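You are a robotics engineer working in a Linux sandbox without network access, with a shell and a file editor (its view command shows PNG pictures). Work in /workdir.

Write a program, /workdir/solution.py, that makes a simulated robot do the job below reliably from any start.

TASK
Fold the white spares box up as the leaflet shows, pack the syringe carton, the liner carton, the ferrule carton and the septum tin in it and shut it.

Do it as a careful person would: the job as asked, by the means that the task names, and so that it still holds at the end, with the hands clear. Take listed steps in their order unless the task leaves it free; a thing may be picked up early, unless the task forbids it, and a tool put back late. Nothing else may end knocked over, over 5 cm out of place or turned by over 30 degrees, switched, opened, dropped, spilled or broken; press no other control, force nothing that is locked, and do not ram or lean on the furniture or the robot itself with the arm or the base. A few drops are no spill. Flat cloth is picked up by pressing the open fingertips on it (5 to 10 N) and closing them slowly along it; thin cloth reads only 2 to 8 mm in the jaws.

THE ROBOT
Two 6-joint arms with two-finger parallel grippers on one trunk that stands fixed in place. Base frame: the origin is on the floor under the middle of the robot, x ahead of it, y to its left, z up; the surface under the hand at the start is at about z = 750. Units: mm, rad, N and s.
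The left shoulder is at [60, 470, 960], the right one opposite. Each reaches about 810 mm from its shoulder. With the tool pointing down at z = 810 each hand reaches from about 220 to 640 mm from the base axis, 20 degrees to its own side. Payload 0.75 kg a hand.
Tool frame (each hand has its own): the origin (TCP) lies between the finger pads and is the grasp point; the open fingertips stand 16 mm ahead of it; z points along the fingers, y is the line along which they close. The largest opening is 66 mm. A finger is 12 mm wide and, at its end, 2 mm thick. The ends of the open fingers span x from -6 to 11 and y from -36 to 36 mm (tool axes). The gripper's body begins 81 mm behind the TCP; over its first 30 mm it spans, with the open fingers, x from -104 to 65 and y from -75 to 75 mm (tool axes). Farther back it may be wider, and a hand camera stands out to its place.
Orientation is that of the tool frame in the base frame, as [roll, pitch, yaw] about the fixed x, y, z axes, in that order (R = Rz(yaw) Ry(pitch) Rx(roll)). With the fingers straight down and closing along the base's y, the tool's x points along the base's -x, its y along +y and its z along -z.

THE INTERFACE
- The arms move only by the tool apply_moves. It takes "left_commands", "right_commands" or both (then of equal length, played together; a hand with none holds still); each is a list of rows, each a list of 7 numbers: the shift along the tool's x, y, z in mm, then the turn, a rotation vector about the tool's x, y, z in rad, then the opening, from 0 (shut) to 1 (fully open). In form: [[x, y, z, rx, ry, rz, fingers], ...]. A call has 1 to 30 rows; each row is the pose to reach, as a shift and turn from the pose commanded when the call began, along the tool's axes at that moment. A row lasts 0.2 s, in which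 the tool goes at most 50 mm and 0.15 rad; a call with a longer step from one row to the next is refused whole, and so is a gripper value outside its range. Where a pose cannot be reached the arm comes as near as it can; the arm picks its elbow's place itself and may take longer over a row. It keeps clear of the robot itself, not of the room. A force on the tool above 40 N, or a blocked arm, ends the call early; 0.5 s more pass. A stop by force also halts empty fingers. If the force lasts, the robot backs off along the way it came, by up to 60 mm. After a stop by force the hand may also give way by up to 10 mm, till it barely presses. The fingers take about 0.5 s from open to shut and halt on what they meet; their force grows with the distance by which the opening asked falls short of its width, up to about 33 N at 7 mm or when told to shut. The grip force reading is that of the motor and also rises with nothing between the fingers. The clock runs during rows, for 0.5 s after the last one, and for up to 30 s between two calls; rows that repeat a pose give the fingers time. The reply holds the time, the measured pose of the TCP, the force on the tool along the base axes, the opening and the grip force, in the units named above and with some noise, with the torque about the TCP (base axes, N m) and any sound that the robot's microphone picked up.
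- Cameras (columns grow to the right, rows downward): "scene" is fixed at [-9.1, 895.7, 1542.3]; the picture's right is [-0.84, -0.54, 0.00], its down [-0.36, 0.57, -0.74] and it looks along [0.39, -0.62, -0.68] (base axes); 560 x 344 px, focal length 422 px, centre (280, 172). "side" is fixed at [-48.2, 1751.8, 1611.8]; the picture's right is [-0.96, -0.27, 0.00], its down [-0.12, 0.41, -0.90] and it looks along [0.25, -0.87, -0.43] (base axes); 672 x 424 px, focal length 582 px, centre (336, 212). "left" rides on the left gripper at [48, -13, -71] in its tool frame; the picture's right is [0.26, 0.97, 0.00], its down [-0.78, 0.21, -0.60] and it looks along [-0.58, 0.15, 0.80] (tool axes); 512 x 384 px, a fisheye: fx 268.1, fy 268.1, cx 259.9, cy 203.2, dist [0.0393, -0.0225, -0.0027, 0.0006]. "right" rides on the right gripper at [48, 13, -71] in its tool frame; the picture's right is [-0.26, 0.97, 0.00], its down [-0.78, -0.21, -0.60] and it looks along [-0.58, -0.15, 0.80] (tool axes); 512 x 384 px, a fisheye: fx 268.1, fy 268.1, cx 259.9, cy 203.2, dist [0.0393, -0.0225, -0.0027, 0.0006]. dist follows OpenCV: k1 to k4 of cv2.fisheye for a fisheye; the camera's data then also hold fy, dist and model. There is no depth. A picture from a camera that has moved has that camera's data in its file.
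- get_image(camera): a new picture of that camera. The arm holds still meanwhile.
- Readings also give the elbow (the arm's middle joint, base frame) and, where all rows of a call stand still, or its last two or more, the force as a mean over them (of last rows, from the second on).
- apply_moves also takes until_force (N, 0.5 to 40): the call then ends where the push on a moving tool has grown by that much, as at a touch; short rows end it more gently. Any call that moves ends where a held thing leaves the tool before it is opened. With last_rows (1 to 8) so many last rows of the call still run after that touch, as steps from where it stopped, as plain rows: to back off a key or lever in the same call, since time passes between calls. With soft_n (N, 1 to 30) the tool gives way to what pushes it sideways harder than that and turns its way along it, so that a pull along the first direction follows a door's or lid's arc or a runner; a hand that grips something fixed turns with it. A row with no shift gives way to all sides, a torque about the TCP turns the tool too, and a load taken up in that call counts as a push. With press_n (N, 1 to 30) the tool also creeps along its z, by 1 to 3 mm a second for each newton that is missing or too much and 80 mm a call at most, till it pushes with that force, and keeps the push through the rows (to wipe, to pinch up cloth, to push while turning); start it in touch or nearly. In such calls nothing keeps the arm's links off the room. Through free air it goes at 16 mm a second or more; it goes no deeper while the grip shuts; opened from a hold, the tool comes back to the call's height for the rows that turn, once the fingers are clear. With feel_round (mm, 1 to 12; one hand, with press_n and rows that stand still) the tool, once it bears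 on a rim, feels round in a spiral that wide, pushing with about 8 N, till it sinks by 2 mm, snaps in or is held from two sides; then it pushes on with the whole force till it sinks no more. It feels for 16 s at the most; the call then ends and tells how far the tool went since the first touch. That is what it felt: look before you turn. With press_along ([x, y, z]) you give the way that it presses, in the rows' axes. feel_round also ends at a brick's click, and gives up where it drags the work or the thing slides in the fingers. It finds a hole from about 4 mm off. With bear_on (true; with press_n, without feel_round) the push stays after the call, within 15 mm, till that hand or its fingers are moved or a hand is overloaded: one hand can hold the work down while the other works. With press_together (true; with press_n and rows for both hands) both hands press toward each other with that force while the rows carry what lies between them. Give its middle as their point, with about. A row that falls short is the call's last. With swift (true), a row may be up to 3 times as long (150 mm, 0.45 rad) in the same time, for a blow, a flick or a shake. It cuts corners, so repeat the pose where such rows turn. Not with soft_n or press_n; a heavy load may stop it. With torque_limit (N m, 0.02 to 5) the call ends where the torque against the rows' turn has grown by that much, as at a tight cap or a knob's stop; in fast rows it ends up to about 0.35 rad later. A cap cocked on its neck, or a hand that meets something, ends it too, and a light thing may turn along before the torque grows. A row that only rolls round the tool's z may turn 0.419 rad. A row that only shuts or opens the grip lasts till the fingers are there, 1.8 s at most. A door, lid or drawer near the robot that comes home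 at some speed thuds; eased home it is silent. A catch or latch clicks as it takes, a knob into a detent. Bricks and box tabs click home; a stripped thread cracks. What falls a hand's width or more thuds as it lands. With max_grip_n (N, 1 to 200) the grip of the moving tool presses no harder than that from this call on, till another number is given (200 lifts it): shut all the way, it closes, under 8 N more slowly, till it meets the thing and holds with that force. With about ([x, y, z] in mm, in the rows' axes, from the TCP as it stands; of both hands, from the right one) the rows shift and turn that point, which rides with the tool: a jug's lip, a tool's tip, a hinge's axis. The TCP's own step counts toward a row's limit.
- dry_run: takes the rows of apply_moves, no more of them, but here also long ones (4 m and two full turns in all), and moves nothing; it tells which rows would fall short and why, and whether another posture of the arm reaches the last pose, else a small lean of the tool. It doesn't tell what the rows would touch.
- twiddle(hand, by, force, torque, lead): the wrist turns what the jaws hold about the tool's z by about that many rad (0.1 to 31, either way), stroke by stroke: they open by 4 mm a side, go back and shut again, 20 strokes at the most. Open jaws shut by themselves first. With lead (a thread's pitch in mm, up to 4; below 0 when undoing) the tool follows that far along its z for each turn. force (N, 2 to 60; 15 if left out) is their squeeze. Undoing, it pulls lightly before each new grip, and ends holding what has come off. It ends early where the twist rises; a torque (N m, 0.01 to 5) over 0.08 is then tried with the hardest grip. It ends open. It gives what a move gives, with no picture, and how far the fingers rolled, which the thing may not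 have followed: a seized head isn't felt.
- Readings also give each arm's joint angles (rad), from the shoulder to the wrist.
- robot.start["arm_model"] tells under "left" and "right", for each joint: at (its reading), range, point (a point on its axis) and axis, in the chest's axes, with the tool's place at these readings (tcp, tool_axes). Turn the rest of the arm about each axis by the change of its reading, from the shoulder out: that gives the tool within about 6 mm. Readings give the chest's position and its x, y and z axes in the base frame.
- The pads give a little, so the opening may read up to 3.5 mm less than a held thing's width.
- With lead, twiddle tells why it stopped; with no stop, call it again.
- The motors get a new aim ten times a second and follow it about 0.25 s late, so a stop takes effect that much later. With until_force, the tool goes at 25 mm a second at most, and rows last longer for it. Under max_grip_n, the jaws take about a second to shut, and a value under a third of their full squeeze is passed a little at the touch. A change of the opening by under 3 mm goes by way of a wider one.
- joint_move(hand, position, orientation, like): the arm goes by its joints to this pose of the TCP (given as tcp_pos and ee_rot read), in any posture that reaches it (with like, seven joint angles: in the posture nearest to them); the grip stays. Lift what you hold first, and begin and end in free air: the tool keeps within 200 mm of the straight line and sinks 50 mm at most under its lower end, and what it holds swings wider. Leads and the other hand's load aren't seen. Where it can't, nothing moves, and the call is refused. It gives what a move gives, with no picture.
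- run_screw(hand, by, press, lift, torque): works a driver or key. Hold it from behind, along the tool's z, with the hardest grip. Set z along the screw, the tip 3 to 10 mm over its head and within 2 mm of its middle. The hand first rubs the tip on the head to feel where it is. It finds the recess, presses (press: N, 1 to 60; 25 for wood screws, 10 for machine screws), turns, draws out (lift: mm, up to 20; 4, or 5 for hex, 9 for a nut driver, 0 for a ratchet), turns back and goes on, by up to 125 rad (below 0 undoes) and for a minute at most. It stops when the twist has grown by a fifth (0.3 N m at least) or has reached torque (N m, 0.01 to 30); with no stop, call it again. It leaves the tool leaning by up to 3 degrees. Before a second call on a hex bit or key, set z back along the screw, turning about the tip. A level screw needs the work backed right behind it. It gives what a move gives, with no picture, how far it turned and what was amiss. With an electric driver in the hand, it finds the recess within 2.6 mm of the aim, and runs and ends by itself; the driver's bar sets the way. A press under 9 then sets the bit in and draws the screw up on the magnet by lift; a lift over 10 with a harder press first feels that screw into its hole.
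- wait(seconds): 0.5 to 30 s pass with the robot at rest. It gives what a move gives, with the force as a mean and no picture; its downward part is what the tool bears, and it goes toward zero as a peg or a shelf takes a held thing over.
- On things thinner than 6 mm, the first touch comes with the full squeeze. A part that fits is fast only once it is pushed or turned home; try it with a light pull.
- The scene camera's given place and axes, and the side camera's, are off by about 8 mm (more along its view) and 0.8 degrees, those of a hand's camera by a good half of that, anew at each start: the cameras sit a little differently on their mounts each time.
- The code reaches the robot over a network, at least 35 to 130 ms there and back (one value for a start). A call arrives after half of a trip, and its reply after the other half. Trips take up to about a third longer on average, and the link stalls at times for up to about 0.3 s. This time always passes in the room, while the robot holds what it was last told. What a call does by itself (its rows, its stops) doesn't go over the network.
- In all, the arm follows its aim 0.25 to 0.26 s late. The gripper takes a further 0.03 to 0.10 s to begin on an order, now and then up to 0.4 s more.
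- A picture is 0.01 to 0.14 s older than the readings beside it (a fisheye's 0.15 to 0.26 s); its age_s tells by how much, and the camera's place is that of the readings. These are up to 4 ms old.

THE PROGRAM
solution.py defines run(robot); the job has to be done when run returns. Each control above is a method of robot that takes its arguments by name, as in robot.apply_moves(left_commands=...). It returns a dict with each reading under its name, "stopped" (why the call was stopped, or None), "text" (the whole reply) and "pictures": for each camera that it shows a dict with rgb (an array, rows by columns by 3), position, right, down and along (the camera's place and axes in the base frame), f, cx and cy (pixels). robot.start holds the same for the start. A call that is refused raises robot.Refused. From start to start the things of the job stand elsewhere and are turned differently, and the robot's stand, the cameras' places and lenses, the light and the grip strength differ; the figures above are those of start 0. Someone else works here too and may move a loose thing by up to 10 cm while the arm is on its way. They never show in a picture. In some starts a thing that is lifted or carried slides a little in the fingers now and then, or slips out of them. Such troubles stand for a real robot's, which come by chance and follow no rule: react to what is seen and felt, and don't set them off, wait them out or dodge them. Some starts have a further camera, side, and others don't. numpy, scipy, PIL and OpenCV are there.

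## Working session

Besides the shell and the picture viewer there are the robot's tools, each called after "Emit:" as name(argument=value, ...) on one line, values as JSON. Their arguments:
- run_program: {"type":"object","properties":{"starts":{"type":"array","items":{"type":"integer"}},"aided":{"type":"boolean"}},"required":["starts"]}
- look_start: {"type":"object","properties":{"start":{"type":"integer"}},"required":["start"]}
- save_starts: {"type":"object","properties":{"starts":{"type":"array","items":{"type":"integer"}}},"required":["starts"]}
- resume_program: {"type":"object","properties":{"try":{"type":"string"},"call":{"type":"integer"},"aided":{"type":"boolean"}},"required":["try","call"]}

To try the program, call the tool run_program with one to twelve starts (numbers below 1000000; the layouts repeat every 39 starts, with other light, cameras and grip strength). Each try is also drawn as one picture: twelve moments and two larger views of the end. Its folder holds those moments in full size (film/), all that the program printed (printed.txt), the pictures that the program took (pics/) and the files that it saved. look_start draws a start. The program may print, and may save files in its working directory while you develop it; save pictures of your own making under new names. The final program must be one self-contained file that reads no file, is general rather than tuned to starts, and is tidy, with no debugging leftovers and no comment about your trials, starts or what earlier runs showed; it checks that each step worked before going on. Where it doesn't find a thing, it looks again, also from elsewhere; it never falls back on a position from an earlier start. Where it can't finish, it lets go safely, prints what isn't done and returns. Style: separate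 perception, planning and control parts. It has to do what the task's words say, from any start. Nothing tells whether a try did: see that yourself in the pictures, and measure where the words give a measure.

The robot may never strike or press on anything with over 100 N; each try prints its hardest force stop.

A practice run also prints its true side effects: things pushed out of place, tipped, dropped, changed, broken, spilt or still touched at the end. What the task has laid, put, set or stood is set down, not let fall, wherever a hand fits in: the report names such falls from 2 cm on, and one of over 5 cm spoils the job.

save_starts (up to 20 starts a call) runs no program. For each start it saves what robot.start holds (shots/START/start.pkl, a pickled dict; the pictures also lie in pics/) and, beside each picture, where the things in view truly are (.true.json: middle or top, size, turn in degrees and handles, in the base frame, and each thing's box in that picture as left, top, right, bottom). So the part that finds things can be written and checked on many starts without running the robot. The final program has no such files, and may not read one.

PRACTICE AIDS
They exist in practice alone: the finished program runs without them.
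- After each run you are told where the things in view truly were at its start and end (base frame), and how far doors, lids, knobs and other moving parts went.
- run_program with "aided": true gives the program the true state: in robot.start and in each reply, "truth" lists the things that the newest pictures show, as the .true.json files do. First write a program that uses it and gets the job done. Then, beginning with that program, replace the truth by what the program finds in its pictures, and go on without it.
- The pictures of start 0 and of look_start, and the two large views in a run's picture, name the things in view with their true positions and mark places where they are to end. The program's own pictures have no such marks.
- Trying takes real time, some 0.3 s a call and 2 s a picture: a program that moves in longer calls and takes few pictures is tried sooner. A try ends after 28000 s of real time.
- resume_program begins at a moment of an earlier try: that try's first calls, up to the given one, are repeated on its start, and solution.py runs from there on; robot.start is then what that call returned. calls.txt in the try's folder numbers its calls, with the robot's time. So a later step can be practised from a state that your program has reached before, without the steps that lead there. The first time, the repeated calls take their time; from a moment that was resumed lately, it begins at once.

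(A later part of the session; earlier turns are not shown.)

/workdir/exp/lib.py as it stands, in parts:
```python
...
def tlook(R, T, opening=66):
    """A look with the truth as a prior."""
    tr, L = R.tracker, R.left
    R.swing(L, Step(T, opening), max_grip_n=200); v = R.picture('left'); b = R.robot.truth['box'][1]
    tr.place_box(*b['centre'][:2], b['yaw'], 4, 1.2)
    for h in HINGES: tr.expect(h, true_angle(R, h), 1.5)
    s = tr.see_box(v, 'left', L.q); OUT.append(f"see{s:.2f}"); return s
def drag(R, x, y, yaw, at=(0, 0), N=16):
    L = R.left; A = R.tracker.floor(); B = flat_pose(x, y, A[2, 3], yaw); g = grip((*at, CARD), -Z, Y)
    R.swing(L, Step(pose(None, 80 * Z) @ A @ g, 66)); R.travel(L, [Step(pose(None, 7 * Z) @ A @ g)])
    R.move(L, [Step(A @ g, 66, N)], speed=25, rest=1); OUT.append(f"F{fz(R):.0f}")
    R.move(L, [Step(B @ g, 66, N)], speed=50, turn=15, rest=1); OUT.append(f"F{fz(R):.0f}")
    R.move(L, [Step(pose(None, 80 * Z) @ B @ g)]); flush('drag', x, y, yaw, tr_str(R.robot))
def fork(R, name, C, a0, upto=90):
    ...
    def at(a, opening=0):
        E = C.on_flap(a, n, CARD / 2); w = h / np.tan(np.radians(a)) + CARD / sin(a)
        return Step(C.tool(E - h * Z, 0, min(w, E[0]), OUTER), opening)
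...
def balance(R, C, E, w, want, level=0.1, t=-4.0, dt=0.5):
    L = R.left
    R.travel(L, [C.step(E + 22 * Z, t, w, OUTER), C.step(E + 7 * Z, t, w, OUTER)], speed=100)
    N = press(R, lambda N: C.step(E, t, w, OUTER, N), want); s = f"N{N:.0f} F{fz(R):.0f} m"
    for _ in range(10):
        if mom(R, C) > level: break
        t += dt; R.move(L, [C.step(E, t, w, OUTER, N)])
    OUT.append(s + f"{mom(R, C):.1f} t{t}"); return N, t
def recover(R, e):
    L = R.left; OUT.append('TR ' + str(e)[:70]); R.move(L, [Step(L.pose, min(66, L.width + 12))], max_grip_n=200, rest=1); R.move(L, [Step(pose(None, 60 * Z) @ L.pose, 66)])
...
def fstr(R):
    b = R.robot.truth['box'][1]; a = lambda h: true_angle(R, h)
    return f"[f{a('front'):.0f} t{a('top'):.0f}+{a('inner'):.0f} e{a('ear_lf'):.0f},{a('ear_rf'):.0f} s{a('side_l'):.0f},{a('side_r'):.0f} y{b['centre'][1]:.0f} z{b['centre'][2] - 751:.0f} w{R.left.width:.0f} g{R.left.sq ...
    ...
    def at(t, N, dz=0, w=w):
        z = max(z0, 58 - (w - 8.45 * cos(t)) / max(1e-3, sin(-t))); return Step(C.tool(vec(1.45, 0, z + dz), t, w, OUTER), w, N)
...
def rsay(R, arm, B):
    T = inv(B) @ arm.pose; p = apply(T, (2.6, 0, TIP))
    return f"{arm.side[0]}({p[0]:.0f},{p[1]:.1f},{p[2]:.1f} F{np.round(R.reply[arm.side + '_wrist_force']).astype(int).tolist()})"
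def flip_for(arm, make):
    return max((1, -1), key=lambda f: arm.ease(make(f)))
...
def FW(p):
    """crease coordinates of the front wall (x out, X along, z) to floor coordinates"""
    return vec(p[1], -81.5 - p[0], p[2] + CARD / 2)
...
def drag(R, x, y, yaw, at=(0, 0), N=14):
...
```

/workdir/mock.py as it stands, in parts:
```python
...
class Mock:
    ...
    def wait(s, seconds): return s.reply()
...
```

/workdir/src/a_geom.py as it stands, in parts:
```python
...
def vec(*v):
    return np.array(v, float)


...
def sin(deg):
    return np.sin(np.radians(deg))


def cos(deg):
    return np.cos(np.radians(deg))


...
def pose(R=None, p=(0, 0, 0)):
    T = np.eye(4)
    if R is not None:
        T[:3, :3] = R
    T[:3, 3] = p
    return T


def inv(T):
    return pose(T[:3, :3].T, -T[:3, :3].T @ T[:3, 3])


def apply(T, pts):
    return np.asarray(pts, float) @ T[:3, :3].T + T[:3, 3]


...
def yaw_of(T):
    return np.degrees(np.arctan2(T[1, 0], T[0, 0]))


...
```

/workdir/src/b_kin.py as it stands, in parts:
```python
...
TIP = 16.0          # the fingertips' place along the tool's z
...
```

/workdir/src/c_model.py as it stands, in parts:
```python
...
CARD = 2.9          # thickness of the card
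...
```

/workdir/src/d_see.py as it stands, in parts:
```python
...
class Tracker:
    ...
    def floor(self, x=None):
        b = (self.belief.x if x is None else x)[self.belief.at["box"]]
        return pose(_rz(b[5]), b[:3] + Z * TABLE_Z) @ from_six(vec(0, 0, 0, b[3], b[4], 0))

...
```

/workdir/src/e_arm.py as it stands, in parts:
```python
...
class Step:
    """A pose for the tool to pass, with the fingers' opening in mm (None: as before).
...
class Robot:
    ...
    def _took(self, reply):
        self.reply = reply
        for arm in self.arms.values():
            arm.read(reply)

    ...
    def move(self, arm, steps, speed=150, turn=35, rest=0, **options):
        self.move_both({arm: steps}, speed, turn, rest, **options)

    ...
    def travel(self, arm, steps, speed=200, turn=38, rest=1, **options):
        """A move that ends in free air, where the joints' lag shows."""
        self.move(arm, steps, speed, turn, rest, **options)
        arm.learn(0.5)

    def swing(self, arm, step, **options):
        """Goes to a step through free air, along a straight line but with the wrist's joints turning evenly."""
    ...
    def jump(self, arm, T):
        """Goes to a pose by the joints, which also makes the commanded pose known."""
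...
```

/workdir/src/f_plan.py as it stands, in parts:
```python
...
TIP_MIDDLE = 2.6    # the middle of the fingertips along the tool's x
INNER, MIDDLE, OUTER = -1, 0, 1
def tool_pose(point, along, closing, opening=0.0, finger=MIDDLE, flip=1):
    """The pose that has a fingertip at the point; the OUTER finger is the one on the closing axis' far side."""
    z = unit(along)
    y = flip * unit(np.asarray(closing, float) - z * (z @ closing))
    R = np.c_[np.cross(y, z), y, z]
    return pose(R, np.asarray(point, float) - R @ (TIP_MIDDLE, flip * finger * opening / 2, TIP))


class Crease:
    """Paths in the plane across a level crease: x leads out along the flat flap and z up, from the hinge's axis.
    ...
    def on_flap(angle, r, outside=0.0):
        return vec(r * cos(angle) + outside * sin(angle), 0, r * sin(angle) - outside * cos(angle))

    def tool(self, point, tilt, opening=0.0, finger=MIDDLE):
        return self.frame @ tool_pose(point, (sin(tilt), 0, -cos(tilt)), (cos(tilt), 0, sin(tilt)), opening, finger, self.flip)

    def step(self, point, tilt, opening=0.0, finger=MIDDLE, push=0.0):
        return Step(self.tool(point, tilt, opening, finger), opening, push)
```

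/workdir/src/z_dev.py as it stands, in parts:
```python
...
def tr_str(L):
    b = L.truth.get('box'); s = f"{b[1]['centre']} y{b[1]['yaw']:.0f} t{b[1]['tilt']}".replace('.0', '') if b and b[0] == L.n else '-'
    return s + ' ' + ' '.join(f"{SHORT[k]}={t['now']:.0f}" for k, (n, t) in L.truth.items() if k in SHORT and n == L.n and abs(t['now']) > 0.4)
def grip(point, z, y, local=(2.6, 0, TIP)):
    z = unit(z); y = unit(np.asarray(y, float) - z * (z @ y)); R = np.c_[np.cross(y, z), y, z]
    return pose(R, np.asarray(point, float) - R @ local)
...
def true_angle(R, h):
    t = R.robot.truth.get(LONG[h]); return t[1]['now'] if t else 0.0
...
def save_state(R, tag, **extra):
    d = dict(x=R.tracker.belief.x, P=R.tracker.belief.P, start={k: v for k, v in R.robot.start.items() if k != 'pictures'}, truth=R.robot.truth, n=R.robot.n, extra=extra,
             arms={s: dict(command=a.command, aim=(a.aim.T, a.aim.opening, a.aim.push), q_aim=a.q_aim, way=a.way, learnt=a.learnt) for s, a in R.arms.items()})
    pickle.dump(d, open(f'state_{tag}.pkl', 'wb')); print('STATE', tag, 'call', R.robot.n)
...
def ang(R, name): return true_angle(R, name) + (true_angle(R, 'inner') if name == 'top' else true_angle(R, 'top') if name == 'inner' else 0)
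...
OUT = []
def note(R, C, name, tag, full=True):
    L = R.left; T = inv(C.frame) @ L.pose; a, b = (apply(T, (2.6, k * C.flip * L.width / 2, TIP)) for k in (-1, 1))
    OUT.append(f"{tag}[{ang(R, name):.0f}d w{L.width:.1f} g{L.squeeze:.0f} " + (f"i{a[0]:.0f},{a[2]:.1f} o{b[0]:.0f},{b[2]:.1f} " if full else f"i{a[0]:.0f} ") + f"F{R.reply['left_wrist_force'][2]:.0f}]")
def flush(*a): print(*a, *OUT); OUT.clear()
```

Emit:
run_program(starts=[39,42,46], aided=true)

```text
start 39: the program crashed; ended at 21 s after 11 calls; force stops 0; side effects: none; picture: runs/063_start39/film.png
truly, at the start (base frame, mm): white spares box middle [412.0, 257.0, 751.0], turned 0.0 degrees; syringe carton middle [466.0, -183.0, 764.0], turned -121.0 degrees; white spares box inside top [412.0, 259.0, 753.0], turned 0.0 degrees; liner carton middle [404.0, -131.0, 763.0], turned -126.0 degrees; ferrule carton middle [351.0, -59.0, 763.0], turned -119.0 degrees; septum tin middle [304.0, -132.0, 764.0], turned -123.0 degrees; white spares box front wall middle [413.0, 149.0, 751.0], turned to -0.0 degrees (shut 90.0, open 0.0); white spares box wall top middle [413.0, 119.0, 751.0], turned to -0.0 degrees (shut 90.0, open 0.0); white spares box left side middle [294.0, 257.0, 751.0], turned to 0.0 degrees (shut 90.0, open 0.0); white spares box right side middle [530.0, 258.0, 751.0], turned to 0.0 degrees (shut 90.0, open 0.0); white spares box inner wall middle [413.0, 90.0, 751.0], turned to -0.0 degrees (shut 90.0, open 0.0); white spares box left front ear middle [295.0, 149.0, 751.0], turned to -0.0 degrees (shut 90.0, open 0.0); white spares box back wall middle [412.0, 366.0, 751.0], turned to -0.0 degrees (shut 90.0, open 0.0); white spares box right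 front ear middle [531.0, 150.0, 751.0], turned to -0.0 degrees (shut 90.0, open 0.0); vial cap middle [604.0, 200.0, 782.0], turned -90.0 degrees; vial cap middle [604.0, 157.0, 782.0], turned -90.0 degrees
truly, at the end (base frame, mm): white spares box middle [412.0, 257.0, 751.0], turned 0.0 degrees; syringe carton middle [466.0, -183.0, 764.0], turned -121.0 degrees; white spares box inside top [412.0, 259.0, 753.0], turned 0.0 degrees; liner carton middle [404.0, -131.0, 763.0], turned -126.0 degrees; ferrule carton middle [351.0, -59.0, 763.0], turned -119.0 degrees; septum tin middle [304.0, -132.0, 764.0], turned -123.0 degrees; white spares box front wall middle [413.0, 149.0, 751.0], turned to -0.0 degrees (shut 90.0, open 0.0); white spares box wall top middle [413.0, 119.0, 751.0], turned to -0.0 degrees (shut 90.0, open 0.0); white spares box right side middle [530.0, 258.0, 751.0], turned to 0.0 degrees (shut 90.0, open 0.0); white spares box left side middle [294.0, 257.0, 751.0], turned to 0.0 degrees (shut 90.0, open 0.0); white spares box back wall middle [412.0, 366.0, 751.0], turned to -0.0 degrees (shut 90.0, open 0.0); white spares box inner wall middle [413.0, 90.0, 751.0], turned to -0.0 degrees (shut 90.0, open 0.0); white spares box right front ear middle [531.0, 150.0, 751.0], turned to -0.0 degrees (shut 90.0, open 0.0); white spares box left front ear middle [295.0, 149.0, 751.0], turned to -0.0 degrees (shut 90.0, open 0.0); vial cap middle [604.0, 200.0, 782.0], turned -90.0 degrees; white spares box right back ear middle [530.0, 365.0, 751.0], turned to 0.0 degrees (shut 90.0, open 0.0)
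truly, parts that move: white spares box front wall turns from 90 (shut) to 0 (open) degrees: -0 at the start, -0 to -0 on the way, -0 at the end; white spares box wall top turns from 90 (shut) to 0 (open) degrees: -0 at the start, -0 to -0 on the way, -0 at the end; white spares box left side turns from 90 (shut) to 0 (open) degrees: 0 at the start, 0 to 0 on the way, 0 at the end; white spares box right side turns from 90 (shut) to 0 (open) degrees: 0 at the start, 0 to 0 on the way, 0 at the end; white spares box inner wall turns from 90 (shut) to 0 (open) degrees: -0 at the start, -0 to -0 on the way, -0 at the end; white spares box left front ear turns from 90 (shut) to 0 (open) degrees: -0 at the start, -0 to -0 on the way, -0 at the end; white spares box back wall turns from 90 (shut) to 0 (open) degrees: -0 at the start, -0 to -0 on the way, -0 at the end; white spares box right front ear turns from 90 (shut) to 0 (open) degrees: -0 at the start, -0 to -0 on the way, -0 at the end
Traceback (most recent call last):
  File "solution.py", line 1003, in run
    try: experiment(R)
         ~~~~~~~~~~^^^
  File "solution.py", line 1258, in experiment
    calibrate(R); t = R.robot.truth['grey picking tray'][1]; T = flat_pose(*t['centre'], t['yaw'])
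                      ~~~~~~~~~~~~~^^^^^^^^^^^^^^^^^^^^^
KeyError: 'grey picking tray'

start 42: the program ran to its end; ended at 392 s after 288 calls; force stops 0; side effects: none; picture: runs/063_start42/film.png
truly, at the start (base frame, mm): white spares box middle [389.0, 212.0, 751.0], turned -4.0 degrees; syringe carton middle [431.0, -115.0, 764.0], turned -83.0 degrees; white spares box inside top [389.0, 213.0, 753.0], turned -4.0 degrees; liner carton middle [350.0, -112.0, 763.0], turned -88.0 degrees; ferrule carton middle [264.0, -87.0, 763.0], turned -81.0 degrees; septum tin middle [271.0, -173.0, 764.0], turned -85.0 degrees; grey picking tray middle [343.0, -122.0, 756.0], turned -85.0 degrees; white spares box left front ear middle [264.0, 112.0, 751.0], turned to -0.0 degrees (shut 90.0, open 0.0); white spares box wall top middle [379.0, 74.0, 751.0], turned to -0.0 degrees (shut 90.0, open 0.0); white spares box front wall middle [381.0, 103.0, 751.0], turned to -0.0 degrees (shut 90.0, open 0.0); white spares box inner wall middle [377.0, 44.0, 751.0], turned to -0.0 degrees (shut 90.0, open 0.0); white spares box left side middle [271.0, 219.0, 751.0], turned to 0.0 degrees (shut 90.0, open 0.0); headspace cap middle [605.0, -114.0, 821.0], turned -90.0 degrees; headspace cap middle [613.0, -62.0, 821.0], turned -90.0 degrees; headspace vial middle [605.0, -114.0, 787.0], turned -90.0 degrees; headspace cap middle [605.0, -10.0, 821.0], turned -90.0 degrees
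truly, at the end (base frame, mm): white spares box middle [369.0, 208.0, 752.0], turned 3.0 degrees; syringe carton middle [431.0, -115.0, 764.0], turned -83.0 degrees; white spares box inside top [369.0, 210.0, 753.0], turned 3.0 degrees; liner carton middle [350.0, -112.0, 763.0], turned -88.0 degrees; ferrule carton middle [264.0, -87.0, 763.0], turned -81.0 degrees; septum tin middle [271.0, -173.0, 764.0], turned -85.0 degrees; white spares box lid flap middle [352.0, 518.0, 754.0], turned to 7.7 degrees (shut 90.0, open 0.0); white spares box lid middle [357.0, 419.0, 751.0], turned to 0.0 degrees (shut 90.0, open 0.0); white spares box right lid wing middle [464.0, 429.0, 755.0], turned to 10.0 degrees (shut 90.0, open 0.0); white spares box left lid wing middle [250.0, 417.0, 752.0], turned to 0.5 degrees (shut 90.0, open 0.0); white spares box back wall middle [363.0, 317.0, 752.0], turned to -0.1 degrees (shut 90.0, open 0.0); white spares box right back ear middle [481.0, 322.0, 754.0], turned to 0.1 degrees (shut 90.0, open 0.0); white spares box left back ear middle [245.0, 309.0, 752.0], turned to 0.3 degrees (shut 90.0, open 0.0); grey picking tray middle [343.0, -122.0, 756.0], turned -85.0 degrees; leaflet middle [656.0, 426.0, 883.0], turned -83.0 degrees; white spares box inner wall middle [378.0, 41.0, 752.0], turned to 0.0 degrees (shut 90.0, open 0.0)
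truly, parts that move: white spares box left front ear turns from 90 (shut) to 0 (open) degrees: -0 at the start, -0 to -0 on the way, -0 at the end; white spares box wall top turns from 90 (shut) to 0 (open) degrees: -0 at the start, -0 to -0 on the way, -0 at the end; white spares box front wall turns from 90 (shut) to 0 (open) degrees: -0 at the start, -0 to 0.1 on the way, 0 at the end; white spares box inner wall turns from 90 (shut) to 0 (open) degrees: -0 at the start, -0 to -0 on the way, 0 at the end; white spares box left side turns from 90 (shut) to 0 (open) degrees: 0 at the start, 0 to 0.2 on the way, 0.2 at the end; white spares box back wall turns from 90 (shut) to 0 (open) degrees: -0 at the start, -0.4 to 0.1 on the way, -0.1 at the end; white spares box left back ear turns from 90 (shut) to 0 (open) degrees: 0 at the start, 0 to 0.3 on the way, 0.3 at the end; white spares box lid turns from 90 (shut) to 0 (open) degrees: 0 at the start, 0 to 0.3 on the way, 0 at the end

start 46: the program ran to its end; ended at 409 s after 283 calls; force stops 0; side effects: none; picture: runs/063_start46/film.png
truly, at the start (base frame, mm): white spares box middle [377.0, 279.0, 751.0], turned 0.0 degrees; syringe carton middle [330.0, -60.0, 764.0], turned 101.0 degrees; white spares box inside top [377.0, 281.0, 753.0], turned 0.0 degrees; liner carton middle [411.0, -57.0, 763.0], turned 96.0 degrees; ferrule carton middle [499.0, -76.0, 763.0], turned 103.0 degrees; septum tin middle [485.0, 10.0, 764.0], turned 99.0 degrees; grey picking tray middle [417.0, -46.0, 756.0], turned 99.0 degrees; white spares box back wall middle [378.0, 387.0, 751.0], turned to -0.0 degrees (shut 90.0, open 0.0); white spares box right back ear middle [496.0, 386.0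, 751.0], turned to 0.0 degrees (shut 90.0, open 0.0); white spares box right side middle [495.0, 278.0, 751.0], turned to 0.0 degrees (shut 90.0, open 0.0); white spares box inner wall middle [376.0, 111.0, 751.0], turned to -0.0 degrees (shut 90.0, open 0.0); headspace cap middle [605.0, -64.0, 821.0], turned -90.0 degrees; white spares box lid middle [378.0, 490.0, 751.0], turned to 0.0 degrees (shut 90.0, open 0.0); white spares box right lid wing middle [485.0, 493.0, 751.0], turned to 0.0 degrees (shut 90.0, open 0.0); headspace cap middle [613.0, -12.0, 821.0], turned -90.0 degrees; white spares box left back ear middle [260.0, 387.0, 751.0], turned to 0.0 degrees (shut 90.0, open 0.0)
truly, at the end (base frame, mm): white spares box middle [360.0, 260.0, 752.0], turned 5.0 degrees; syringe carton middle [330.0, -60.0, 764.0], turned 101.0 degrees; white spares box inside top [360.0, 262.0, 753.0], turned 5.0 degrees; liner carton middle [411.0, -57.0, 763.0], turned 96.0 degrees; ferrule carton middle [499.0, -76.0, 763.0], turned 103.0 degrees; septum tin middle [485.0, 10.0, 764.0], turned 99.0 degrees; white spares box lid flap middle [334.0, 568.0, 755.0], turned to 9.1 degrees (shut 90.0, open 0.0); white spares box lid middle [343.0, 471.0, 751.0], turned to 0.0 degrees (shut 90.0, open 0.0); white spares box right lid wing middle [449.0, 483.0, 755.0], turned to 9.1 degrees (shut 90.0, open 0.0); white spares box left lid wing middle [235.0, 465.0, 752.0], turned to 0.5 degrees (shut 90.0, open 0.0); white spares box back wall middle [351.0, 368.0, 752.0], turned to -0.0 degrees (shut 90.0, open 0.0); white spares box right back ear middle [469.0, 377.0, 754.0], turned to 0.2 degrees (shut 90.0, open 0.0); white spares box left back ear middle [234.0,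 357.0, 752.0], turned to 0.3 degrees (shut 90.0, open 0.0); grey picking tray middle [417.0, -46.0, 756.0], turned 99.0 degrees; white spares box inner wall middle [374.0, 93.0, 752.0], turned to -0.0 degrees (shut 90.0, open 0.0); headspace cap middle [605.0, -64.0, 821.0], turned -90.0 degrees
truly, parts that move: white spares box back wall turns from 90 (shut) to 0 (open) degrees: -0 at the start, -0.3 to 0.1 on the way, -0 at the end; white spares box right back ear turns from 90 (shut) to 0 (open) degrees: 0 at the start, 0 to 0.3 on the way, 0.2 at the end; white spares box right side turns from 90 (shut) to 0 (open) degrees: 0 at the start, 0 to 21.8 on the way, 5.2 at the end; white spares box inner wall turns from 90 (shut) to 0 (open) degrees: -0 at the start, -0 to -0 on the way, -0 at the end; white spares box lid turns from 90 (shut) to 0 (open) degrees: 0 at the start, 0 to 0.2 on the way, 0 at the end; white spares box right lid wing turns from 90 (shut) to 0 (open) degrees: 0 at the start, 0 to 27.3 on the way, 9.1 at the end; white spares box left back ear turns from 90 (shut) to 0 (open) degrees: 0 at the start, 0 to 0.3 on the way, 0.3 at the end; white spares box left side turns from 90 (shut) to 0 (open) degrees: 0 at the start, 0 to 0.2 on the way, 0.2 at the end
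```

```bash
cd /workdir; for d in $(ls -d runs/* | tail -3); do echo $d; tail -n +8 $d/more.txt | cut -c1-260; done
```

```text
runs/063_start39
[408.613 259.648   0.006  -0.      0.      0.009]
runs/063_start42
[384.828 209.093  -0.103  -0.001   0.     -0.074]
drag 405 230 -4.251514454721826 [410, 232, 752] y-3 t0  F16 F12 [402. 224.] -4 F17 [403. 225.] -4 F17 [406. 231.] -4
const [t-2.0 1/-3.8/16 6/-4/16 10/-4/15 18/-5/14] [t-2.5 2/-5.7/10 7/-6/9 12/-6/9 20/-6/7] [t-2.5 0/-3.8/16 5/-4/16 11/-4/15 19/-5/14]
f6 [t-2.0 2/-1.6/5 7/-2/3 12/-2/7 20/-3/5] [t-2.0 4/-1.2/8 10/-1/7 15/-2/6 23/-2/4] [t-2.5 3/-5.1/6 8/-5/5 13/-6/4 22/-6/6]
f12 [t-2.0 4/-3.2/10 9/-3/10 14/-4/10 21/-4/10] [t-2.5 6/-3.5/10 12/-4/9 17/-4/10 25/-5/10] [t-2.5 5/-4.6/10 11/-5/9 16/-5/10 24/-6/10]
light [t-2.0 5/-4.0/5 10/-4/5 14/-4/4 6/-20/0] [t-2.0 7/-2.1/7 13/-2/5 19/-3/4 27/-4/6] [t-2.0 6/-5.4/3 11/-6/2 16/-6/7 24/-7/4]
c3 [t-2.0 7/-3.1/14 12/-3/12 16/-4/11 24/-4/9] [t-2.5 10/-3.5/10 16/-4/8 21/-4/8 29/-5/5] [t-2.0 7/-5.5/2 12/-6/1 17/-6/1 23/-6/0]
fast [t-2.0 6/-2.7/8 23/-4/5] [t-1.5 10/-2.5/8 30/-4/7] [t-2.0 8/-4.4/9 26/-6/9]
runs/063_start46
[380.709 280.336  -0.173  -0.001   0.     -0.004]
drag 405 293.1668728117681 -0.24826122627434954 [400, 289, 751] y0 t0  F24 F16 [401. 287.] -1 F18 [405. 291.] -0
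const [t-2.5 1/-5.5/13 5/-5/13 10/-6/12 17/-6/11] [t-2.5 2/-5.7/10 7/-6/10 12/-6/8 20/-6/7] [t-2.5 1/-4.7/13 6/-5/14 11/-5/12 19/-6/11]
f6 [t-2.0 1/-2.7/6 6/-3/6 11/-3/6 18/-4/4] [t-2.0 4/-1.8/6 10/-2/6 15/-2/5 24/-4/6] [t-2.5 3/-4.5/7 9/-4/6 14/-5/5 22/-5/3]
f12 [t-1.5 3/-3.6/11 8/-4/10 12/-4/10 20/-5/10] [t-2.5 6/-2.9/10 12/-3/10 18/-3/10 26/-4/10] [t-2.0 4/-4.3/10 10/-4/10 16/-5/10 23/-5/9]
light [t-2.0 4/-5.0/7 9/-5/7 13/-5/6 20/-5/5] [t-2.5 8/-4.0/6 13/-4/6 18/-4/5 26/-5/3] [t-2.5 6/-4.1/6 11/-5/5 16/-5/4 25/-6/6]
c3 [t-2.0 5/-3.3/8 10/-4/8 15/-4/7 22/-4/6] [t-2.5 8/-4.0/10 14/-4/8 19/-4/7 27/-5/5] [t-2.5 7/-4.0/7 12/-5/6 18/-5/5 26/-5/3]
fast [t-2.0 6/-5.4/9 22/-6/6] [t-2.0 9/-4.3/8 27/-6/9] [t-2.5 7/-4.4/9 26/-6/5]
```

```bash
cd /workdir; cat >> exp/lib.py <<'E'
def pinch7(R, name, C, want=18, force=10, roll=30, hold=5):
    L = R.left; n = C.length; gap = 3.5; w = min(66, n + gap + 13); E = vec(n + gap, 0, -CARD / 2)
    N, t = balance(R, C, E, w, want); E = vec(n - 2.5, 0, E[2])
    R.move(L, [Step(C.tool(E, t, w - gap - 1, OUTER), 0, N)], rest=5, max_grip_n=force)
    w = L.width + 1; P = apply(inv(C.frame) @ C.tool(E, t, w, OUTER), (TIP_MIDDLE, -C.flip * w / 2, TIP)); d = w - n
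    span = lambda r: d * cos(r) + np.sqrt(n * n - (d * sin(r))**2)
    R.move(L, [Step(C.tool(P - X * r / 12, t + r, span(r), INNER), 0, N * (1 - r / 120)) for r in np.linspace(0, roll, 7)[1:]], turn=25, rest=1); note(R, C, name, 'R', False)
    if L.width > 0.7 * n: R._took(R.robot.wait(seconds=hold)); note(R, C, name, 'H', False)
    R.move(L, [Step(C.tool(P + 12 * Z, roll, span(roll), INNER), 66), C.step((n / 2, 0, 60), roll * .6, 66)], max_grip_n=200)
def sweep(R, name, C, r, top=176, hold=10, w=32):
    L = R.left; at = lambda a, N=0, out=CARD / 2: C.step(C.on_flap(a, r, out), 0, w, OUTER, N)
    R.move(L, [at(90)], rest=2, speed=30)
    for part in ((105, 120), (135, 150, min(top, 165))):
        R.move(L, [at(a) for a in part], speed=40); note(R, C, name, f'{part[-1]}', False)
    R.move(L, [at(top, 5 * (top > 170))], speed=30, rest=2); note(R, C, name, 'flat'); OUT.append(tr_str(R.robot)[:22])
    R._took(R.robot.wait(seconds=hold)); note(R, C, name, 'held', False)
    R.move(L, [at(a) for a in (150, 130, 110, 90)] + [C.step((14, 0, r + 5), 0, w, OUTER), C.step((14, 0, C.length + 20), 0, w, OUTER)], speed=60); note(R, C, name, 'rest', False); flush(name)
def crease_up(R, name, along=0, top=176):
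    L = R.left; tr = R.tracker
    flip = flip_for(L, lambda f: [Crease(tr.floor(), name, f, along).step((20, 0, 0), t) for t in (-5, 0, 10, 20, 30)])
    for k in range(4):
        tlook(R, Crease(tr.floor(), name, flip, along).tool((22, 0, 85), 0)); a0 = ang(R, name)
        if a0 > 15: break
        try: pinch7(R, name, Crease(tr.floor(), name, flip, along))
        except Trouble as e: recover(R, e); R.jump(L, L.aim.T)
        flush(name)
    C = Crease(tr.floor(), name, flip, along); r = fork(R, name, C, a0); flush(name, 'fork', round(r)); sweep(R, name, C, r, top); return flip
def ridge_pin(R, N=14, XR=-55, tau=-48):
    Rt = R.right; B = R.tracker.floor(); a = vec(0, -sin(tau), -cos(tau)); c = vec(0, -cos(tau), sin(tau))
    def rt(x, z, N=0): return Step(B @ tool_pose(FW(vec(x, XR, z)), a, c, flip=-1), 0.5, N)
    R.swing(Rt, rt(20, 110)); R.jump(Rt, Rt.aim.T); R.travel(Rt, [rt(-15, 64)], speed=80); R.move(Rt, [rt(-15, 53, N)], speed=25, rest=1); flush('ridge', rsay(R, Rt, B)); return rt
E
cat > exp/e39.py <<'E'
RESUME = '/workdir/runs/057_start0/state_home.pkl'
def experiment(R):
    tr, L, Rt = R.tracker, R.left, R.right; B = tr.floor()
    assert np.linalg.norm(L.pose[:3, 3] - L.aim.T[:3, 3]) < 12 and 8 < L.width < 11
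    v = lambda y, z, w, N=0: Step(B @ tool_pose((48, y, z), (-.4, 0, -1), Y, flip=1), w, N)
    R.move(L, [v(-78, 16, 40)], rest=2); R.move(L, [v(-78, 100, 40)])
    R.move(Rt, [Step(pose(None, 20 * Z) @ Rt.aim.T), Step(pose(None, (0, -100, 100)) @ Rt.aim.T)]); OUT.append(fstr(R)); flush()
    assert true_angle(R, 'top') > 78
    R.jump(L, L.aim.T)
    tlook(R, B @ grip((0, 0, 130), -Z, Y)); drag(R, 410, 235, yaw_of(tr.floor()))
    tlook(R, tr.floor() @ grip((0, 100, 130), -Z, Y)); ridge_pin(R)
    save_state(R, 'locked')
    for name, along in (('wing_r', 18), ('wing_l', -18), ('flap', 0)):
        flip = crease_up(R, name, along); save_state(R, name, flip=flip)
E
./mk e39
```

```text
ok
```

Emit:
resume_program(try="057_start0", call=422, aided=true)

```text
start 0: the program ran to its end; ended at 1046 s after 146 calls; force stops 0; side effects: none; picture: runs/064_start0/film.png
truly, at the start (base frame, mm): white spares box middle [412.0, 257.0, 751.0], turned 0.0 degrees; syringe carton middle [466.0, -183.0, 764.0], turned -121.0 degrees; white spares box inside top [412.0, 259.0, 753.0], turned 0.0 degrees; liner carton middle [404.0, -131.0, 763.0], turned -126.0 degrees; ferrule carton middle [351.0, -59.0, 763.0], turned -119.0 degrees; septum tin middle [304.0, -132.0, 764.0], turned -123.0 degrees; grey picking tray middle [392.0, -135.0, 756.0], turned -123.0 degrees; white spares box left side middle [294.0, 257.0, 751.0], turned to 0.0 degrees (shut 90.0, open 0.0); white spares box front wall middle [413.0, 149.0, 751.0], turned to -0.0 degrees (shut 90.0, open 0.0); white spares box left front ear middle [295.0, 149.0, 751.0], turned to -0.0 degrees (shut 90.0, open 0.0); white spares box wall top middle [413.0, 119.0, 751.0],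 turned to -0.0 degrees (shut 90.0, open 0.0); white spares box inner wall middle [413.0, 90.0, 751.0], turned to -0.0 degrees (shut 90.0, open 0.0); white spares box back wall middle [412.0, 366.0, 751.0], turned to -0.0 degrees (shut 90.0, open 0.0); white spares box left back ear middle [294.0, 364.0, 751.0], turned to 0.0 degrees (shut 90.0, open 0.0); headspace cap middle [605.0, -64.0, 821.0], turned -90.0 degrees; white spares box right side middle [530.0, 258.0, 751.0], turned to 0.0 degrees (shut 90.0, open 0.0)
truly, at the end (base frame, mm): white spares box middle [423.0, 188.0, 752.0], turned -3.0 degrees; syringe carton middle [466.0, -183.0, 764.0], turned -121.0 degrees; white spares box inside top [423.0, 190.0, 753.0], turned -3.0 degrees; liner carton middle [404.0, -131.0, 763.0], turned -126.0 degrees; septum tin middle [304.0, -132.0, 764.0], turned -123.0 degrees; white spares box left side middle [331.0, 193.0, 778.0], turned to 88.8 degrees (shut 90.0, open 0.0); white spares box left front ear middle [357.0, 113.0, 779.0], turned to 89.6 degrees (shut 90.0, open 0.0); white spares box lid flap middle [439.0, 491.0, 767.0], turned to 43.0 degrees (shut 90.0, open 0.0); white spares box wall top middle [419.0, 110.0, 805.0], turned to 81.2 degrees (shut 90.0, open 0.0); white spares box inner wall middle [419.0, 113.0, 779.0], turned to 98.0 degrees (shut 90.0, open 0.0); white spares box front wall middle [419.0, 106.0, 778.0], turned to 89.5 degrees (shut 90.0, open 0.0); white spares box left back ear middle [364.0, 276.0, 779.0], turned to 76.5 degrees (shut 90.0, open 0.0); white spares box lid middle [434.0, 399.0, 751.0], turned to 0.0 degrees (shut 90.0, open 0.0); white spares box right lid wing middle [541.0, 397.0, 758.0], turned to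 17.8 degrees (shut 90.0, open 0.0); white spares box left lid wing middle [327.0, 408.0, 754.0], turned to 6.1 degrees (shut 90.0, open 0.0); white spares box back wall middle [429.0, 296.0, 752.0], turned to -0.0 degrees (shut 90.0, open 0.0)
truly, parts that move: white spares box left side turns from 90 (shut) to 0 (open) degrees: 0 at the start, 0 to 89 on the way, 88.8 at the end; white spares box front wall turns from 90 (shut) to 0 (open) degrees: -0 at the start, -0 to 90.5 on the way, 89.5 at the end; white spares box left front ear turns from 90 (shut) to 0 (open) degrees: -0 at the start, -0 to 90 on the way, 89.6 at the end; white spares box wall top turns from 90 (shut) to 0 (open) degrees: -0 at the start, -0 to 83.6 on the way, 81.2 at the end; white spares box inner wall turns from 90 (shut) to 0 (open) degrees: -0 at the start, -0 to 98 on the way, 98 at the end; white spares box back wall turns from 90 (shut) to 0 (open) degrees: -0 at the start, -0.1 to 0.1 on the way, -0 at the end; white spares box left back ear turns from 90 (shut) to 0 (open) degrees: 0 at the start, 0 to 76.6 on the way, 76.5 at the end; white spares box right side turns from 90 (shut) to 0 (open) degrees: 0 at the start, 0 to 89 on the way, 88.8 at the end
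```

```bash
cd /workdir; cat $(ls -d runs/* | tail -1)/more.txt
```

```text
[f90 t83+96 e90,90 s89,89 y248 z1 w40 g0 F-6]
drag 410 235 -0.2760513535068016 [406, 240, 751] y1 t0 side_l=89 front=90 ear_lf=90 top=83 inner=96 ear_lb=77 side_r=89 ear_rb=83 see0.94 F18 F18 [409. 237.] -0
ridge r(-56,-65.2,53.8 F[4, 5, 10]) see0.91
STATE locked call 439
wing_r see0.97 N24 F19 m1.1 t-1.5 R[16d w31.1 g0 i-10 F4]
wing_r fork 37 see1.00 met[24d w23.9 g33 i12,8.0 o36,8.1 F16] f[37d w14.3 g33 i22 F-0] f[18d w0.3 g24 i30 F-6] f[18d w0.3 g25 i7 F-6]
wing_r 120[18d w32.2 g0 i-44 F-5] 165[18d w32.2 g0 i-60 F5] flat[18d w32.2 g0 i-64,9.7 o-32,10.4 F5] [402, 238, 752] y4 t0  held[18d w32.2 g0 i-66 F4] rest[18d w32.2 g0 i-14 F-9]
STATE wing_r call 469
wing_l see0.95 N28 F21 m0.3 t-3.5 R[1d w21.4 g0 i1 F3]
wing_l see0.91 N21 F18 m0.6 t-2.5 R[7d w36.0 g0 i-11 F4] H[7d w0.4 g0 i4 F3]
wing_l see0.93 N10 F16 m0.4 t-2.5 R[9d w30.8 g0 i-7 F4]
wing_l see0.95 N10 F17 m0.3 t-3.5 R[9d w22.3 g0 i-3 F4]
wing_l fork 42 met[3d w0.0 g23 i24,5.2 o24,5.2 F-7] f[6d w0.0 g22 i30 F-12] f[6d w0.0 g23 i24 F-12] f[6d w0.0 g23 i0 F3]
wing_l 120[6d w32.0 g0 i-53 F2] 165[6d w32.0 g0 i-72 F5] flat[6d w32.0 g0 i-73,4.2 o-41,4.4 F6] [423, 228, 751] y-3 t0 held[6d w32.0 g0 i-76 F4] rest[6d w32.0 g0 i-19 F-10]
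STATE wing_l call 524
flap see1.00 N20 F20 m1.0 t-1.5 R[10d w40.5 g0 i-12 F8] H[10d w0.0 g0 i6 F3]
flap see0.97 N22 F16 m0.5 t-2.0 R[16d w44.2 g0 i-10 F6] H[16d w0.0 g3 i7 F4]
flap fork 37 see0.96 met[24d w22.5 g33 i13,8.0 o36,7.9 F15] f[45d w10.5 g33 i25 F-3] f[68d w5.0 g33 i22 F-4] f[88d w1.9 g33 i1 F-6]
flap 120[43d w31.8 g0 i-48 F5] 165[43d w31.8 g0 i-66 F4] flat[43d w31.8 g0 i-68,3.6 o-36,3.8 F5] [423, 188, 752] y-3 t0 held[43d w31.8 g0 i-68 F4] rest[43d w31.8 g0 i-17 F-8]
STATE flap call 568
```

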